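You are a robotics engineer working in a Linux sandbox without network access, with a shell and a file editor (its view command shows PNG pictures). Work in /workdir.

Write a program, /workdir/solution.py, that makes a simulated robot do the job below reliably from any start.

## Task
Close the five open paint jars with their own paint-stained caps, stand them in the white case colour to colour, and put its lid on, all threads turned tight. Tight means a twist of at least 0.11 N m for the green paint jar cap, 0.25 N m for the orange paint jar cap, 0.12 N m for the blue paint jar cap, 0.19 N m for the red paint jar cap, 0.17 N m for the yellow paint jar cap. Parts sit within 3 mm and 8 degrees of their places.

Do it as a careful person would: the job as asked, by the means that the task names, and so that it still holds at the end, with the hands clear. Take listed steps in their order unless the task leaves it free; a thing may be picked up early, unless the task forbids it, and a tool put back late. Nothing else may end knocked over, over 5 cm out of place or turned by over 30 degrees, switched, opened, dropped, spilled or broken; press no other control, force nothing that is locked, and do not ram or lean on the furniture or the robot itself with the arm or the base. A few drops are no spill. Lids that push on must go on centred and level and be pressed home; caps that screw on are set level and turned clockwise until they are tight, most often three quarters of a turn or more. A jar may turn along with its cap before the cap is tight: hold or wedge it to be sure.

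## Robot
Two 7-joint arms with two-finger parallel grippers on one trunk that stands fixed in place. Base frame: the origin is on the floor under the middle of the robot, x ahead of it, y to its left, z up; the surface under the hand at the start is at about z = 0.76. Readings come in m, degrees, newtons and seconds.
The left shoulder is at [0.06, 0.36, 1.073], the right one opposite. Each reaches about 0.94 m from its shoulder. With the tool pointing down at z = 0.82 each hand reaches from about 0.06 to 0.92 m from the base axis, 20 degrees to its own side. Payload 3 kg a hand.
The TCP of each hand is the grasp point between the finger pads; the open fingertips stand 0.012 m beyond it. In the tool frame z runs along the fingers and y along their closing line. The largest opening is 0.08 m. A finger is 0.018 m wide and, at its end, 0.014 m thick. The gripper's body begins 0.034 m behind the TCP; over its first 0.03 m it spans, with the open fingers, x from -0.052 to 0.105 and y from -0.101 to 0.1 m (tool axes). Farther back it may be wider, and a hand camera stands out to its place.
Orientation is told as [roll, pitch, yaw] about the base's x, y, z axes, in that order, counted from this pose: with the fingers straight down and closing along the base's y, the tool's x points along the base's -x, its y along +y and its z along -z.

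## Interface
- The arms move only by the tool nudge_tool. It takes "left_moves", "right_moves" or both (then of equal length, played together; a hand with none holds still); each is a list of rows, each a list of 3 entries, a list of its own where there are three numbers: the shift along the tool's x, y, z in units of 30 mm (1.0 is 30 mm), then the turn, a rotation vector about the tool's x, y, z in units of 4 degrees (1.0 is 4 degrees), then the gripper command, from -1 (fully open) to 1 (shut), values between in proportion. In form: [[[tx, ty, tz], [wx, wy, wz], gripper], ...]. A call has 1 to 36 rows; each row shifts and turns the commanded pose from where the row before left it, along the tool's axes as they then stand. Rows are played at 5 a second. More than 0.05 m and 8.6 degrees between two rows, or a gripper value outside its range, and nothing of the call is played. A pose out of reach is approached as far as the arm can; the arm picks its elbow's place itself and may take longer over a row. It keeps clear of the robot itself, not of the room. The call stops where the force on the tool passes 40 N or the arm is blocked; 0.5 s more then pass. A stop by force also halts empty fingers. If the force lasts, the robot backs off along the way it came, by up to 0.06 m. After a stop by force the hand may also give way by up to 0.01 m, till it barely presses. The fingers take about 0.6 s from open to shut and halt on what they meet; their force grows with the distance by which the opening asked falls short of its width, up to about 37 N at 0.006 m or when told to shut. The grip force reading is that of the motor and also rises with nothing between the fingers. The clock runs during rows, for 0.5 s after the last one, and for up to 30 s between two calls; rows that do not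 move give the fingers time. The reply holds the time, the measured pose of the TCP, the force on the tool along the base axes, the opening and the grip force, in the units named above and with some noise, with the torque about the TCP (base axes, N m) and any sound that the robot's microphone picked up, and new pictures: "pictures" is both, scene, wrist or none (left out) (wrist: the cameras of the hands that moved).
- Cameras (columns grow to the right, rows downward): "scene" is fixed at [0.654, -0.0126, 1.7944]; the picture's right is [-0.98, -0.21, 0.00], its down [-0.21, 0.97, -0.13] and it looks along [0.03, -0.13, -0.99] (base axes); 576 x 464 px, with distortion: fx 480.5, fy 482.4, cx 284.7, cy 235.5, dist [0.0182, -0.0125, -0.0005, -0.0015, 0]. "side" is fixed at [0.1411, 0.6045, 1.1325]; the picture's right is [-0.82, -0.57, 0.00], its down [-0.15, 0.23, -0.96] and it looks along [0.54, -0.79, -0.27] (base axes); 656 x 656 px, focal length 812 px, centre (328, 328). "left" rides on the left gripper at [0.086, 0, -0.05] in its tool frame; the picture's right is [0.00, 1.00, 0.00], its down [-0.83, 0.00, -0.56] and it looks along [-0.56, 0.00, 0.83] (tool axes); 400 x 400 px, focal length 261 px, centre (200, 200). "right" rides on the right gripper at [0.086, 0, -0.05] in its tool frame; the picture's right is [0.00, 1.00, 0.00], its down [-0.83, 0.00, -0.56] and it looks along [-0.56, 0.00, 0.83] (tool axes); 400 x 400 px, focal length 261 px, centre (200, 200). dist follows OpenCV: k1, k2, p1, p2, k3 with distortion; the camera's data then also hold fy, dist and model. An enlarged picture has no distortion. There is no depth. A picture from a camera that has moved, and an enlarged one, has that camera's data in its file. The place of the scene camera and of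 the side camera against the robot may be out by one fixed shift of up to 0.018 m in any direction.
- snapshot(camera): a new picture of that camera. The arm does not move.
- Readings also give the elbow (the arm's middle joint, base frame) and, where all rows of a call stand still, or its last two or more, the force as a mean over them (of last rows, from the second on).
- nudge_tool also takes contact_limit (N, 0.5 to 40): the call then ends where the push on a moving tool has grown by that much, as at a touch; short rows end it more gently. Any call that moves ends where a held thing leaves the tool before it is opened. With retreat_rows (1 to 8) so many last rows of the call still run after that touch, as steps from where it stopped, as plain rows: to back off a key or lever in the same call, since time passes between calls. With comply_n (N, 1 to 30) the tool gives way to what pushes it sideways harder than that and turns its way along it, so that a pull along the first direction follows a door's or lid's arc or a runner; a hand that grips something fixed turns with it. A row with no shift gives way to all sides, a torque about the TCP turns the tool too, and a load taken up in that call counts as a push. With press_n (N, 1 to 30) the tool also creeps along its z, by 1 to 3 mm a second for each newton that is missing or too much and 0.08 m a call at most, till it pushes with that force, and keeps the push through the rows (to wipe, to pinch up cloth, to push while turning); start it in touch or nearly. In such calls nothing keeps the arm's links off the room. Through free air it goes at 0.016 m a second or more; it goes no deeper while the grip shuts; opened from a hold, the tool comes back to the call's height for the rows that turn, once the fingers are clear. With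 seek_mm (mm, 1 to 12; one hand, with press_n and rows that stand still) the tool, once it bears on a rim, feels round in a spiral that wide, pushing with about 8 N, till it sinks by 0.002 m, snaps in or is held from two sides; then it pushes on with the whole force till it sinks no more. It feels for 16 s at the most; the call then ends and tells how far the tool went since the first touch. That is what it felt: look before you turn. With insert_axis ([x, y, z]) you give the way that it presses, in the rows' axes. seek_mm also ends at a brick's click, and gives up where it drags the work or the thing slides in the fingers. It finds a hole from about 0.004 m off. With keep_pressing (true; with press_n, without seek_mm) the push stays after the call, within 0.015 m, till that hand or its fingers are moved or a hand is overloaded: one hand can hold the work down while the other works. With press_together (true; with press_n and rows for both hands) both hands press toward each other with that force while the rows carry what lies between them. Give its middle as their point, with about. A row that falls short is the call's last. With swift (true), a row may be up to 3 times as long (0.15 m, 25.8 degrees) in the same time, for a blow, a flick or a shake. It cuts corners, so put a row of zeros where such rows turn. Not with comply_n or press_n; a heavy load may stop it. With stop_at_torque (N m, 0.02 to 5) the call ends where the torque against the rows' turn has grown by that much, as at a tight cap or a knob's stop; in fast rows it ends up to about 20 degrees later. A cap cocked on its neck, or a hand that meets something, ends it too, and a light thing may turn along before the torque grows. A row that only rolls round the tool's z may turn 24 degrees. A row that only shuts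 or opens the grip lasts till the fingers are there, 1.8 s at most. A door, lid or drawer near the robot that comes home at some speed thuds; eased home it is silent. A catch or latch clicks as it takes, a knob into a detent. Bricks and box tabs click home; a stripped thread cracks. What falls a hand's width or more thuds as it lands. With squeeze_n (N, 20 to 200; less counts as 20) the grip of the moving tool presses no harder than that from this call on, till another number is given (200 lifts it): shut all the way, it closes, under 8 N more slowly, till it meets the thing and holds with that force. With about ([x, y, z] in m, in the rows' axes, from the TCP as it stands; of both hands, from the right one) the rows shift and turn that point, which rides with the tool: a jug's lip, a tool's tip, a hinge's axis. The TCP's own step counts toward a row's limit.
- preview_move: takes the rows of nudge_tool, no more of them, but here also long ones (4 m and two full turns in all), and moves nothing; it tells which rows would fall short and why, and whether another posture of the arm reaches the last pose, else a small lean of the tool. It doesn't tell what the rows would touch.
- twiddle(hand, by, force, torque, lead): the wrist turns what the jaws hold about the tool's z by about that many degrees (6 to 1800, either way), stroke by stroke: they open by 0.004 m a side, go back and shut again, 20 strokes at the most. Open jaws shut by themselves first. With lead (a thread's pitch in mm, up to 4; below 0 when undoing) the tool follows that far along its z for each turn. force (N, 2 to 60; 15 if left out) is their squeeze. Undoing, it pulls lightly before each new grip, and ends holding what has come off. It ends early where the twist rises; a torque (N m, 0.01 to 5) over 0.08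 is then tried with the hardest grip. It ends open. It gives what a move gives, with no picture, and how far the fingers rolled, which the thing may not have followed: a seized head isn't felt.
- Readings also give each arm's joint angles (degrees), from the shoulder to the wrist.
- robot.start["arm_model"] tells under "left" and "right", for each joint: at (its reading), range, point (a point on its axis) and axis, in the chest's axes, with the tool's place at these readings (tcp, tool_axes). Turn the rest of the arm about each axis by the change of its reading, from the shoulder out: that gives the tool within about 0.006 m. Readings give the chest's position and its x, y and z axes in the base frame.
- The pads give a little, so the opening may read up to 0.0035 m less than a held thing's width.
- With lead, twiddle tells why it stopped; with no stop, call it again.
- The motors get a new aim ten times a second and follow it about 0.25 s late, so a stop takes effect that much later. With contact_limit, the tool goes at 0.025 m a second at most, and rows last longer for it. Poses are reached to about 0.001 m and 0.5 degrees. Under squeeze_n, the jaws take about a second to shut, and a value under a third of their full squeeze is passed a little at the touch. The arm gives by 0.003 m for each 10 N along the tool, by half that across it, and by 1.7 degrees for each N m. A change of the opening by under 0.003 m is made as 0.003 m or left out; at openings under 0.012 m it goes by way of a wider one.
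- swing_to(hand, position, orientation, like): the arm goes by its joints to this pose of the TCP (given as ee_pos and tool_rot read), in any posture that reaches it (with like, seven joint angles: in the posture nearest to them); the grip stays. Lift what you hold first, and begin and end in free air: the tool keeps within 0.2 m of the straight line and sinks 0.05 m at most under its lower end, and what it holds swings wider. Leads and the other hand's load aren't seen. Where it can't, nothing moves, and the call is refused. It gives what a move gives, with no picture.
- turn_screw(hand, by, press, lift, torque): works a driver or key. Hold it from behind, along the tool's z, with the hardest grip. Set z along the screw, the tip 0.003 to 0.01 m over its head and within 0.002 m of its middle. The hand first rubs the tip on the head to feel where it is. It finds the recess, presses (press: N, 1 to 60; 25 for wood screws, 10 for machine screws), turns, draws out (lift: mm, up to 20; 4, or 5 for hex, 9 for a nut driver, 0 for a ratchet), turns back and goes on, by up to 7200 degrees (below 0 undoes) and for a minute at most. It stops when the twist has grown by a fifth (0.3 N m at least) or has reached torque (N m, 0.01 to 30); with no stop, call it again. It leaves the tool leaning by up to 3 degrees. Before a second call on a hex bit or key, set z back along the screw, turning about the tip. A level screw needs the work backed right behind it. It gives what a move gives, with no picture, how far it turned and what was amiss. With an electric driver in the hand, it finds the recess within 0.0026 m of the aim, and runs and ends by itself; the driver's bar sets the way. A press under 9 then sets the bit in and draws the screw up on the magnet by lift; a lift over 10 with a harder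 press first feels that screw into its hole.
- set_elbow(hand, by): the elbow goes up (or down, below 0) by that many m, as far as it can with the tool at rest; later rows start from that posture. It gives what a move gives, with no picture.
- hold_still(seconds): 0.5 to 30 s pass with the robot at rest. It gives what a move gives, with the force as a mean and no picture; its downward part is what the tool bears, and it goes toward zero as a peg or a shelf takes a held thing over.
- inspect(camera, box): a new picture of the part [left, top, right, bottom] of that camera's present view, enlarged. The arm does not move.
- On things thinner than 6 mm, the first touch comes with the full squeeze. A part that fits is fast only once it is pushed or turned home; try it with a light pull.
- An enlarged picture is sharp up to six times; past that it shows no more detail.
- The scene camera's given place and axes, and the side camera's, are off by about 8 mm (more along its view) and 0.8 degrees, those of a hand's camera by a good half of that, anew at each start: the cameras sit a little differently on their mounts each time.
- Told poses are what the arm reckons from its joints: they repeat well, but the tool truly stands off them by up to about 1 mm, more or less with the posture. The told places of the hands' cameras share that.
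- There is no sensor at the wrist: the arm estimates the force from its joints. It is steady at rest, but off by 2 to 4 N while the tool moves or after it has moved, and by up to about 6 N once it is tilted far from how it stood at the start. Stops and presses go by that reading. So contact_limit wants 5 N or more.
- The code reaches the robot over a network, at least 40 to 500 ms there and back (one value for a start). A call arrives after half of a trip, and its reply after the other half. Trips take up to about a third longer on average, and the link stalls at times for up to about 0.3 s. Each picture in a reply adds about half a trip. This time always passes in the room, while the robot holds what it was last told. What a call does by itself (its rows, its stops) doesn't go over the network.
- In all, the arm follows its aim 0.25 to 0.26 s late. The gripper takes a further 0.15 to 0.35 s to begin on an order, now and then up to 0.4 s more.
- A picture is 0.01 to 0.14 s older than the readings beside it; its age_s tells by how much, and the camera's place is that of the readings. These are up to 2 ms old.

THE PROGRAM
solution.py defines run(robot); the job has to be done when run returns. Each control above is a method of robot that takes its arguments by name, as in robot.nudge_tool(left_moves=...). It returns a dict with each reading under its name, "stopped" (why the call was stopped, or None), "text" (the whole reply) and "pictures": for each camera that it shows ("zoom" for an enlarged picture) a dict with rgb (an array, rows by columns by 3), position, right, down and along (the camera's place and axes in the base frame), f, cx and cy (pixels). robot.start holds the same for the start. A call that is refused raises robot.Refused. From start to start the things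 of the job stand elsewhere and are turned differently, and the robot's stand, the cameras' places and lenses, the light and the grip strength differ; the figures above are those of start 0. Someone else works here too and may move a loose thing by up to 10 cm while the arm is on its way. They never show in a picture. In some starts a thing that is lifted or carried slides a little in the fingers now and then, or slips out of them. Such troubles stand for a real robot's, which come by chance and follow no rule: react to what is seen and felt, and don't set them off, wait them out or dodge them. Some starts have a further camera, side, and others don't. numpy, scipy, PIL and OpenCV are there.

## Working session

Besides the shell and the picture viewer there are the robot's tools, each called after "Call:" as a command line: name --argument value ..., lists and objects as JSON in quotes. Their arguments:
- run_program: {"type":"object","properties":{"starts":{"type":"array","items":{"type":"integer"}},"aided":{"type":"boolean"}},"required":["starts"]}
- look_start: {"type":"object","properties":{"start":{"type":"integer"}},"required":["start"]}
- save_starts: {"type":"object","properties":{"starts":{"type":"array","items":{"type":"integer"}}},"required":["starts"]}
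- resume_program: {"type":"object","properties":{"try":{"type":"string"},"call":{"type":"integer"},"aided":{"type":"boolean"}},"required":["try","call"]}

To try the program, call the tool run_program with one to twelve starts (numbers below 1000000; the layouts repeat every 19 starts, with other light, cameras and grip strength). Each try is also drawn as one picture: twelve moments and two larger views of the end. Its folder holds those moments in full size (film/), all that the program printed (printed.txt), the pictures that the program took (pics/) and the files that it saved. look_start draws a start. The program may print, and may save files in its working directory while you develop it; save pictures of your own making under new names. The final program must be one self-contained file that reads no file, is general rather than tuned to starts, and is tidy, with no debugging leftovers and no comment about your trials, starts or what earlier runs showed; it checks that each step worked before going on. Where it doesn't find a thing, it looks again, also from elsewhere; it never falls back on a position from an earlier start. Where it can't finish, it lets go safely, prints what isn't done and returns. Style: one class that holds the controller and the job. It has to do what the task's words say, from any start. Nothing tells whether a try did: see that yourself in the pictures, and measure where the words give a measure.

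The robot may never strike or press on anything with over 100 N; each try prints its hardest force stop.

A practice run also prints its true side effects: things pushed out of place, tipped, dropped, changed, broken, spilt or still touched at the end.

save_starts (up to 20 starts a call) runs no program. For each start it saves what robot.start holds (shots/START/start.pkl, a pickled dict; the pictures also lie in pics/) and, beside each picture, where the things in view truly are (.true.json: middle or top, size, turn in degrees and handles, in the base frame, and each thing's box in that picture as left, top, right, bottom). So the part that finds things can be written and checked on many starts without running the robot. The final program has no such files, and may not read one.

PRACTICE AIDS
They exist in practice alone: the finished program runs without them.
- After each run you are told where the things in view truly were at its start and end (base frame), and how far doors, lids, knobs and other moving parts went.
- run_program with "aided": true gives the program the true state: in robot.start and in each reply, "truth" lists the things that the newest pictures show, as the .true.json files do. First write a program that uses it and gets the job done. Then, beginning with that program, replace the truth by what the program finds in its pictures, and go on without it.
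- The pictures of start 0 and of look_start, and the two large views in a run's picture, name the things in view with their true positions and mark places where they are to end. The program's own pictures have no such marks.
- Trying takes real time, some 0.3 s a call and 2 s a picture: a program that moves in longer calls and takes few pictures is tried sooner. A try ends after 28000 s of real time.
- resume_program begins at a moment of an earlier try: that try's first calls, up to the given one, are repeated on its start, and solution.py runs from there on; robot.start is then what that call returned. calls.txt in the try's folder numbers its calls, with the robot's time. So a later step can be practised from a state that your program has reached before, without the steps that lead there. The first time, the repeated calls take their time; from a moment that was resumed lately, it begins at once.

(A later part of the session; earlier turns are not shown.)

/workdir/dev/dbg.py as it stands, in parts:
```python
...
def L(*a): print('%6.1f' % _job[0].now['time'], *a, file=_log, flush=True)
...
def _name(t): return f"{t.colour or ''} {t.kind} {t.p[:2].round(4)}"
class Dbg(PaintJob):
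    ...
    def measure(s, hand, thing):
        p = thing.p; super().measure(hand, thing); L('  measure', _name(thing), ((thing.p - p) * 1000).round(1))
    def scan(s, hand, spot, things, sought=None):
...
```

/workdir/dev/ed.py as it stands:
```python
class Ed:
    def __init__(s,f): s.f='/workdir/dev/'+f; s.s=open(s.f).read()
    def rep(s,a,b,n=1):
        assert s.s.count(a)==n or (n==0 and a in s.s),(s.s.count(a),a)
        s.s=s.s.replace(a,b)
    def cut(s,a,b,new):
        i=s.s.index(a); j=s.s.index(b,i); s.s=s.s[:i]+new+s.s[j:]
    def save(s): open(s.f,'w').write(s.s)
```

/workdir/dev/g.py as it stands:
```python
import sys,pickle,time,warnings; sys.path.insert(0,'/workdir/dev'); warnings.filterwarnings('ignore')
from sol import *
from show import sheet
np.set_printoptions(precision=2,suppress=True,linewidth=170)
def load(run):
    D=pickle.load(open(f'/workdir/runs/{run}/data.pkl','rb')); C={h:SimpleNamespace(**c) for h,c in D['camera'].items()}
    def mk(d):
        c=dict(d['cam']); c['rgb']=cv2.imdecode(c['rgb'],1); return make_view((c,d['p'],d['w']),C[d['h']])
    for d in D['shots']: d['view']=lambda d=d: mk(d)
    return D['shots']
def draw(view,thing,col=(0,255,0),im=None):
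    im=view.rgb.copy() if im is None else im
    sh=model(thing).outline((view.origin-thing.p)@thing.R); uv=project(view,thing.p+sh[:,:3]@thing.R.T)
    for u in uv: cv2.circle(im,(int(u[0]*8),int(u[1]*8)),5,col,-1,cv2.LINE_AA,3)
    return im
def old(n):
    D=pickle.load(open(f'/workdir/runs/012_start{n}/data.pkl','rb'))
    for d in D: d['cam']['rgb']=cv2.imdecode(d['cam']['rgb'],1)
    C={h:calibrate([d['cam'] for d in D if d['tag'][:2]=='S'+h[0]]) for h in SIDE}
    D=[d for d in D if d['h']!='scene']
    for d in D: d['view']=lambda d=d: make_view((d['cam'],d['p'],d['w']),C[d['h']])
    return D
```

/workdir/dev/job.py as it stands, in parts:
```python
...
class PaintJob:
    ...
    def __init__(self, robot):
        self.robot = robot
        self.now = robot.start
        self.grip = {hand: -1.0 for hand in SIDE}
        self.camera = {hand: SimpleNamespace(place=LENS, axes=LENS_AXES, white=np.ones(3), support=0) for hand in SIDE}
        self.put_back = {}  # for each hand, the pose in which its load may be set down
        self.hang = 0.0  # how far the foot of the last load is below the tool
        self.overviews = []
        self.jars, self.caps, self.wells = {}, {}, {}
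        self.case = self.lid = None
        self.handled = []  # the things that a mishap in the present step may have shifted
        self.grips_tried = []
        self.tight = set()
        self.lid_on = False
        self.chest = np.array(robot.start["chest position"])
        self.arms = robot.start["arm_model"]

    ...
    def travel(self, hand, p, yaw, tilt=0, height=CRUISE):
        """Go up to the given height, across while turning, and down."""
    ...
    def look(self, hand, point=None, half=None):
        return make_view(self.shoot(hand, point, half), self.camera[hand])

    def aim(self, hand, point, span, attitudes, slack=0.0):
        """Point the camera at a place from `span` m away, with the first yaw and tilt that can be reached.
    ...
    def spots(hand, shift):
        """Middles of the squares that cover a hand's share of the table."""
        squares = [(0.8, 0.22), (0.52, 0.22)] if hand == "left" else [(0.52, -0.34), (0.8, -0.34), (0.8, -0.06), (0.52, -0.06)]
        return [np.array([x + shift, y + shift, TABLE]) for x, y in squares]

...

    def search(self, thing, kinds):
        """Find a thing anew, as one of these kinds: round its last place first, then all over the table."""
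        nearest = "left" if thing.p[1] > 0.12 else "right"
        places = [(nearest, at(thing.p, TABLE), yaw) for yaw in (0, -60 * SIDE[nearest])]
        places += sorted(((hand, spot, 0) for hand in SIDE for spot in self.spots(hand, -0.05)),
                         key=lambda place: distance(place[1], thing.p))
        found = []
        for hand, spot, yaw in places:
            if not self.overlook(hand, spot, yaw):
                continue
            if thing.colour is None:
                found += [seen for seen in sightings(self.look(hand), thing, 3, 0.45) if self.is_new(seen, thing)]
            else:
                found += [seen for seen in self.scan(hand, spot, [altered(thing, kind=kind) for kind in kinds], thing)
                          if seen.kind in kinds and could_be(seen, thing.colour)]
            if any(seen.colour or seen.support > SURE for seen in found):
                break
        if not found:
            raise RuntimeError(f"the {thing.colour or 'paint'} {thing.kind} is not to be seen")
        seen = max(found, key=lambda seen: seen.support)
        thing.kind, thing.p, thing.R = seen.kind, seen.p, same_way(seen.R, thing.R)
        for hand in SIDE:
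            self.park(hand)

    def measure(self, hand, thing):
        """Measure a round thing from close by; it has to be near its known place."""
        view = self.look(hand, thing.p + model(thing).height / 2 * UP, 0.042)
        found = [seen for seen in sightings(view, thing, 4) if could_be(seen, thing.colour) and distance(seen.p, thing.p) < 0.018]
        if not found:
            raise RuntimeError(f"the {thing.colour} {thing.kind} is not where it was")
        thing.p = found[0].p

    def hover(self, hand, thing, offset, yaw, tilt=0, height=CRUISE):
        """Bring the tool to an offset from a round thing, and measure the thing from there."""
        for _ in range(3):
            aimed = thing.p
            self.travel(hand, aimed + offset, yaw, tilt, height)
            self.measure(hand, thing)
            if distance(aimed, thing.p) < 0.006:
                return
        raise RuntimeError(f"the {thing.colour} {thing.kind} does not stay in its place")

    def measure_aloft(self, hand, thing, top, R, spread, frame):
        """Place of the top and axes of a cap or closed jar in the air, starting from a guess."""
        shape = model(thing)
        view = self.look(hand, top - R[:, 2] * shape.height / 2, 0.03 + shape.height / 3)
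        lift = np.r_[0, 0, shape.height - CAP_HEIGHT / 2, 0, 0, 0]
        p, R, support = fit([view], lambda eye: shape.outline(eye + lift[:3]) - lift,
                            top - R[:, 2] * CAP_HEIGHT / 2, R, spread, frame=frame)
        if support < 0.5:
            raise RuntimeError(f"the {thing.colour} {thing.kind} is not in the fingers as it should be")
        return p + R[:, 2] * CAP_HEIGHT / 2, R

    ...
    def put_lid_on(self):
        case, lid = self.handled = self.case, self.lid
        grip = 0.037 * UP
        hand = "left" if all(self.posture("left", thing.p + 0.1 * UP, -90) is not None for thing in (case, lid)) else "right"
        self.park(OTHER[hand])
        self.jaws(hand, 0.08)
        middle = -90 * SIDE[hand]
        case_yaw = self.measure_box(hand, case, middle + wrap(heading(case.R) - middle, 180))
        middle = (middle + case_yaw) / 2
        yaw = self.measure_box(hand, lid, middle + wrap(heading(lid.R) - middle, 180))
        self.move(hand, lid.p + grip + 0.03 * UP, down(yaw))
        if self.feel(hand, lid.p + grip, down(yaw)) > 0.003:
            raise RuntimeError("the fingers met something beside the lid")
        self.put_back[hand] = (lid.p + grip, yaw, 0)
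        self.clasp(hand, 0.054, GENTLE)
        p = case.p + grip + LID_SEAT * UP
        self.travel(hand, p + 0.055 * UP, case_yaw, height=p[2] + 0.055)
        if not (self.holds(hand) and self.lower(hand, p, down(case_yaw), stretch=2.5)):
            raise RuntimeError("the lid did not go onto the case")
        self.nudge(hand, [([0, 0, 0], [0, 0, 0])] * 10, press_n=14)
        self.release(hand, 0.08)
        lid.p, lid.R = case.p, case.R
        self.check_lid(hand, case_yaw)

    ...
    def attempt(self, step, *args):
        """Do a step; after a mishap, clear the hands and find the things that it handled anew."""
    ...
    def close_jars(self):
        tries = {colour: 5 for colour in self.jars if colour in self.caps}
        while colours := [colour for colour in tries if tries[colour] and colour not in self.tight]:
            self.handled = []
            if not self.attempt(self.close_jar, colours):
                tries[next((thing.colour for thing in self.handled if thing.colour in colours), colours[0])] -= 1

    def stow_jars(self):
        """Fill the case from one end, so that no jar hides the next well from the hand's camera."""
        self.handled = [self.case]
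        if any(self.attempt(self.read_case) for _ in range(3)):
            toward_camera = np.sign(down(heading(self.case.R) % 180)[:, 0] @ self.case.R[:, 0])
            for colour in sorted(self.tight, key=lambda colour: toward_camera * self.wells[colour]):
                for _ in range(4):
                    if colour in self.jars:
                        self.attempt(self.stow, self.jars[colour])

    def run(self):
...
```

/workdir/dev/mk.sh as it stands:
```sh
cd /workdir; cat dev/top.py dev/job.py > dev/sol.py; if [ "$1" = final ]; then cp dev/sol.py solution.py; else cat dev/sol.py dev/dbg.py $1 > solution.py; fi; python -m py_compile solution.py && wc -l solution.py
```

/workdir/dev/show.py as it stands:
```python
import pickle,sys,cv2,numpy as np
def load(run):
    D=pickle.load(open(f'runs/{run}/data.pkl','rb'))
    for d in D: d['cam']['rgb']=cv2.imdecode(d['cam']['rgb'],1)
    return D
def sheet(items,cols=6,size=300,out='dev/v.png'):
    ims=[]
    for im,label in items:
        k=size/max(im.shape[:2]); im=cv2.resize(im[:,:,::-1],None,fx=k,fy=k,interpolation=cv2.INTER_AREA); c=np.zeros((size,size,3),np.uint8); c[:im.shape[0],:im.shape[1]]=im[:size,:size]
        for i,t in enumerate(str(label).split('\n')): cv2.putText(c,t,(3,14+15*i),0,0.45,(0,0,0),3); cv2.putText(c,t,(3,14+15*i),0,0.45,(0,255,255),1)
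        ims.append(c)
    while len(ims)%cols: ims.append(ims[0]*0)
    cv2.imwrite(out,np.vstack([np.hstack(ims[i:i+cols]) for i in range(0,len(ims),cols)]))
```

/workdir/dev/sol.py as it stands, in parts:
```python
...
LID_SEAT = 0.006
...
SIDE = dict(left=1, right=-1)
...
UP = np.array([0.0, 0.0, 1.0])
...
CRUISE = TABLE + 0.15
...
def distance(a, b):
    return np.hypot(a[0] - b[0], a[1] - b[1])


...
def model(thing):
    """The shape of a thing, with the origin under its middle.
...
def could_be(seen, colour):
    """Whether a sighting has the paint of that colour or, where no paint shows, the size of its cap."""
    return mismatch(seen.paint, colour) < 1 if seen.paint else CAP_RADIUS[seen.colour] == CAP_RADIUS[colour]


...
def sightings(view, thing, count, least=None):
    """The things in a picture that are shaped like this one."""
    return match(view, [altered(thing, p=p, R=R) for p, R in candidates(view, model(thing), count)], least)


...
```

```bash
cd /workdir/runs && sed -n '/HARNESS/,$p' 023_start81/log.txt | head -24 | cut -c1-260; echo; grep -A3 -B3 "MISHAP.*mouth up is not where" 023_start82/log.txt | cut -c1-200 | head -24; echo; grep -B18 "red jar did not" 023_start81/log.txt | cut -c1-120 | sed -n '1,7p'; cd ../dev; cat > u19.py <<'E'
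from g import *
ims=[]
D=load('023_start81'); S=[d for d in D if 'scan<search' in d['tag'] and 208<d['t']<240]
ims+=[(d['view']().rgb,'81 %.0f'%d['t']) for d in S[:12]]
D=load('023_start82'); S=[d for d in D if d['tag'].startswith('measure<') and 700<d['t']<850]
ims+=[(d['view']().rgb,'82 %.0f'%d['t']) for d in S[:3]]
D=load('023_start83'); S=[d for d in D if d['tag'].startswith('measure<') and 1280<d['t']<1420]
ims+=[(d['view']().rgb,'83 %.0f'%d['t']) for d in S[:3]]
sheet(ims,6,266,'v.png')
E
python u19.py
```

```text
 202.9 HARNESS slip right [0.5288 0.008  0.8445]
 208.1   measure yellow open jar [0.6157 0.0319] [ 1.5 -1.1  0. ]
 208.1 MISHAP 152 the yellow cap has left the fingers ['close_jar', 'screw_on', 'check_load', 'check_load']
 214.4 SEARCH call 154 yellow open jar [0.6157 0.0319] ['open jar', 'closed jar']
 219.9   scan right [0.6157 0.0319] zooms 1 [('open jar', [0.615, 0.033], 0.6, 40)]
 227.2 SEARCH call 164 yellow cap [ 0.4    -0.0301] ['cap, mouth up', 'cap']
 230.1   scan right [ 0.4    -0.0301] zooms 0 []
 234.0   scan right [ 0.4    -0.0301] zooms 0 []
 238.0   scan right [ 0.47 -0.11] zooms 0 []
 248.1   scan left [0.47 0.17] zooms 0 []
 253.9   scan right [ 0.75 -0.11] zooms 0 []
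 260.1   scan right [ 0.47 -0.39] zooms 0 []
 267.9   scan left [0.75 0.17] zooms 0 []
 276.1   scan right [ 0.75 -0.39] zooms 3 []
 276.1 MISHAP 217 the yellow cap is not to be seen ['refind', 'search']
 293.2   fit study moved [ 0.1 -0.1  0. ] turn [0. 0. 0.] sup 0.73
 293.2   fit study moved [0.1 0.1 0. ] turn [0. 0. 0.] sup 0.74
 293.2   fit study moved [-0.   0.2  0. ] turn [0. 0. 0.] sup 0.73
 293.2   fit study moved [0.  0.1 0. ] turn [0. 0. 0.] sup 0.72
 293.2 plan ('red', 180, 5) fixed 5.3 caps 9.3 [('orange', 'up', [0.834, -0.253]), ('red', 'up', [0.809, -0.303]), ('yellow', 'ap', [0.4, -0.03]), ('green', 'up', [0.838, -0.283]), ('blue', 'up', [0.886, -0.257])]
 293.2 MAKE_ROOM call 230 red open jar [ 0.6141 -0.035 ]
 293.2 TURN_OVER call 230 red cap, mouth up [ 0.8088 -0.3025] 180 5
 300.1   measure red cap, mouth up [ 0.8083 -0.3025] [-0.6 -0.   0. ]
 304.0   feel take<turn_over<close_j right short 0.3 [ 0.8077 -0.3027  0.7754] False

 722.0 plan ('blue', 90, 0) fixed 11.7 caps 20.0 [('red', 'up', [0.572, -0.227]), ('blue', 'up', [0.616, -0.101])]
 722.0 MAKE_ROOM call 465 blue open jar [ 0.6154 -0.2035]
 722.0 TURN_OVER call 465 blue cap, mouth up [ 0.6156 -0.1015] 90 0
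 728.4 MISHAP 468 the blue cap, mouth up is not where it was ['close_jar', 'turn_over', 'take', 'hover', 'measure', 'measure']
 732.8 SEARCH call 470 blue cap, mouth up [ 0.6156 -0.1015] ['cap, mouth up', 'cap']
 736.8   scan right [ 0.6156 -0.1015] zooms 1 [('cap, mou', [0.615, -0.101], 0.74, 237)]
 758.0   fit study moved [ 0.4 -0.8  0. ] turn [0. 0. 0.] sup 0.68
 758.0 plan ('blue', 110, 0) fixed 11.7 caps 20.0 [('red', 'up', [0.572, -0.227]), ('blue', 'up', [0.615, -0.101])]
 758.0 MAKE_ROOM call 492 blue open jar [ 0.6154 -0.2035]
 758.0 TURN_OVER call 492 blue cap, mouth up [ 0.6155 -0.1014] 110 0
 763.9 MISHAP 495 the blue cap, mouth up is not where it was ['close_jar', 'turn_over', 'take', 'hover', 'measure', 'measure']
 768.3 SEARCH call 497 blue cap, mouth up [ 0.6155 -0.1014] ['cap, mouth up', 'cap']
 773.0   scan right [ 0.6155 -0.1014] zooms 1 [('cap, mou', [0.616, -0.101], 0.73, 237)]
 794.9   fit study moved [-0.3 -0.1  0. ] turn [0. 0. 0.] sup 0.68
 794.9 plan ('blue', 70, 0) fixed 11.7 caps 20.0 [('red', 'up', [0.572, -0.227]), ('blue', 'up', [0.615, -0.101])]
 794.9 MAKE_ROOM call 521 blue open jar [ 0.6154 -0.2035]
 794.9 TURN_OVER call 521 blue cap, mouth up [ 0.6153 -0.1013] 70 0
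 802.1 MISHAP 524 the blue cap, mouth up is not where it was ['close_jar', 'turn_over', 'take', 'hover', 'measure', 'measure']
 806.8 SEARCH call 526 blue cap, mouth up [ 0.6153 -0.1013] ['cap, mouth up', 'cap']
 811.6   scan right [ 0.6153 -0.1013] zooms 1 [('cap, mou', [0.616, -0.101], 0.73, 237)]
 832.2   fit study moved [-0.3 -0.   0. ] turn [0. 0. 0.] sup 0.67
 832.2 plan ('blue', -80, 15) fixed 11.7 caps 20.0 [('red', 'up', [0.572, -0.227]), ('blue', 'up', [0.615, -0.101])]
 832.2 MAKE_ROOM call 548 blue open jar [ 0.6154 -0.2035]
 832.2 TURN_OVER call 548 blue cap, mouth up [ 0.6154 -0.1013] -80 15

1272.5   feel take<stow<stow_jars right short 0.6 [ 0.618  -0.0372  0.8005] False
1274.2   clasp right 0.03 0.0291 36.9
1276.8   measure red well [0.5492 0.0122] [ 0.8 -1.   0. ]
1276.8   fit measure_aloft moved [-0.2 -0.1  0. ] turn [ 0.1 -0.4  0. ] sup 0.80
1276.8   load [-0.2 -0.1  0. ]
1279.9   feel lower<stow<stow_jars right short 33.6 [0.5503 0.013  0.8311] True
1282.9   feel lower<stow<stow_jars right short 33.4 [0.5505 0.0114 0.8309] True
```

View /workdir/dev/v.png

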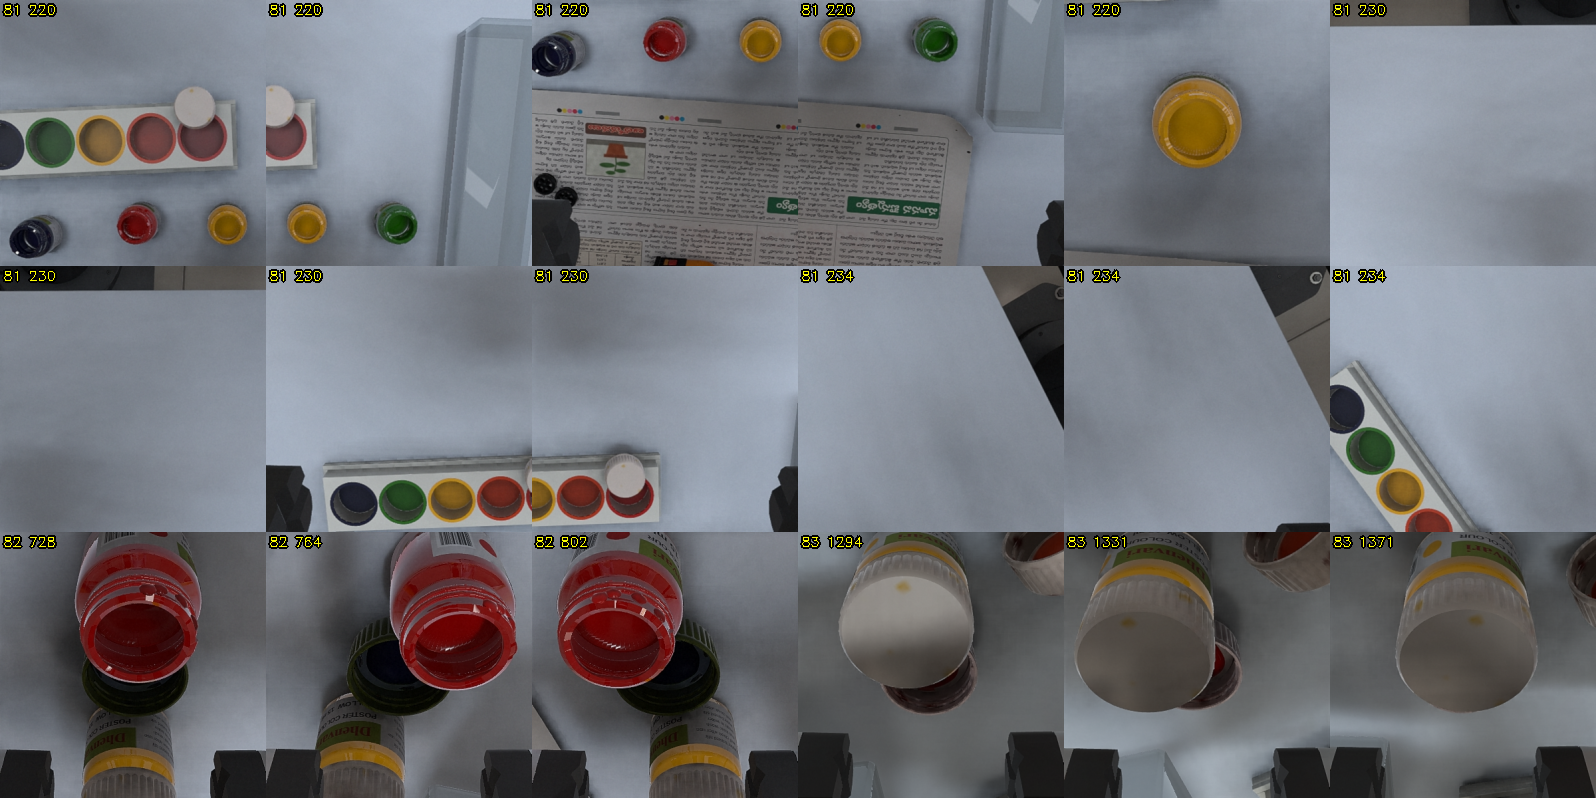

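```bash
cd /workdir/dev && python - <<'E'
from ed import Ed
e=Ed('job.py')
e.cut("    def measure(self, hand, thing):","    def measure_aloft(",'''    def measure(self, hand, thing):
        """Measure a round thing from close by; tells whether it shows near its known place."""
        view = self.look(hand, thing.p + model(thing).height / 2 * UP, 0.042)
        found = [seen for seen in sightings(view, thing, 4) if could_be(seen, thing.colour) and distance(seen.p, thing.p) < 0.018]
        if found:
            thing.p = found[0].p
        return bool(found)

    def hover(self, hand, thing, offset, yaw, tilt=0, height=CRUISE):
        """Bring the tool to an offset from a round thing and measure the thing: from there, or else from straight above."""
        for _ in range(3):
            aimed = thing.p
            self.travel(hand, aimed + offset, yaw, tilt, height)
            if not self.measure(hand, thing):
                if not (self.aim(hand, thing.p, 0.21, [(yaw, 34), (yaw, 20)]) and self.measure(hand, thing)):
                    raise RuntimeError(f"the {thing.colour} {thing.kind} is not where it was")
                self.travel(hand, thing.p + offset, yaw, tilt, height)
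            if distance(aimed, thing.p) < 0.006:
                return
        raise RuntimeError(f"the {thing.colour} {thing.kind} does not stay in its place")

''')
e.rep('''    def search(self, thing, kinds):
        """Find a thing anew, as one of these kinds: round its last place first, then all over the table."""''','''    def search(self, thing, kinds):
        """Find a thing anew, as one of these kinds: round its last place first, then twice all over the table."""''')
e.rep('''        places += sorted(((hand, spot, 0) for hand in SIDE for spot in self.spots(hand, -0.05)),
                         key=lambda place: distance(place[1], thing.p))
''','''        for shift, yaw in ((-0.05, 0), (0.05, 40)):
            places += sorted(((hand, spot, -yaw * SIDE[hand]) for hand in SIDE for spot in self.spots(hand, shift)),
                             key=lambda place: distance(place[1], thing.p))
''')
e.rep('''        if not found:
            raise RuntimeError(f"the {thing.colour or 'paint'} {thing.kind} is not to be seen")
''','''        if not found:
            self.tries[thing.colour] = 0
            self.caps.pop(thing.colour, None)
            raise RuntimeError(f"the {thing.colour or 'paint'} {thing.kind} is not to be seen")
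''')
e.rep("        self.grips_tried = []\n","        self.grips_tried = []\n        self.tries = {}  # for each colour, how many more mishaps its jar and cap are allowed\n")
e.rep('''        tries = {colour: 5 for colour in self.jars if colour in self.caps}
        while colours := [colour for colour in tries if tries[colour] and colour not in self.tight]:
            self.handled = []
            if not self.attempt(self.close_jar, colours):
                tries[next((thing.colour for thing in self.handled if thing.colour in colours), colours[0])] -= 1
''','''        self.tries = {colour: 8 for colour in self.jars if colour in self.caps}
        while colours := [colour for colour, left in self.tries.items() if left > 0 and colour not in self.tight]:
            self.handled = []
            if not self.attempt(self.close_jar, colours):
                self.tries[next((thing.colour for thing in self.handled if thing.colour in colours), colours[0])] -= 1
''')
e.rep('''                for _ in range(4):
                    if colour in self.jars:
                        self.attempt(self.stow, self.jars[colour])
''','''                while colour in self.jars and self.tries[colour] > 0:
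                    self.tries[colour] -= not self.attempt(self.stow, self.jars[colour])
''')
e.rep("""p = case.p + grip + LID_SEAT * UP
        self.travel(hand, p + 0.055 * UP, case_yaw, height=p[2] + 0.055)""","""p = case.p + grip + LID_SEAT * UP
        self.travel(hand, p + 0.055 * UP, case_yaw, height=p[2] + 0.065)""")
e.save()
e=Ed('dbg.py')
e.rep("p = thing.p; super().measure(hand, thing); L('  measure', _name(thing), ((thing.p - p) * 1000).round(1))","p = thing.p; r = super().measure(hand, thing); L('  measure', _name(thing), ((thing.p - p) * 1000).round(1), '' if r else 'UNSEEN'); return r")
e.save()
E
sh mk.sh
```

```text
1352 solution.py
```

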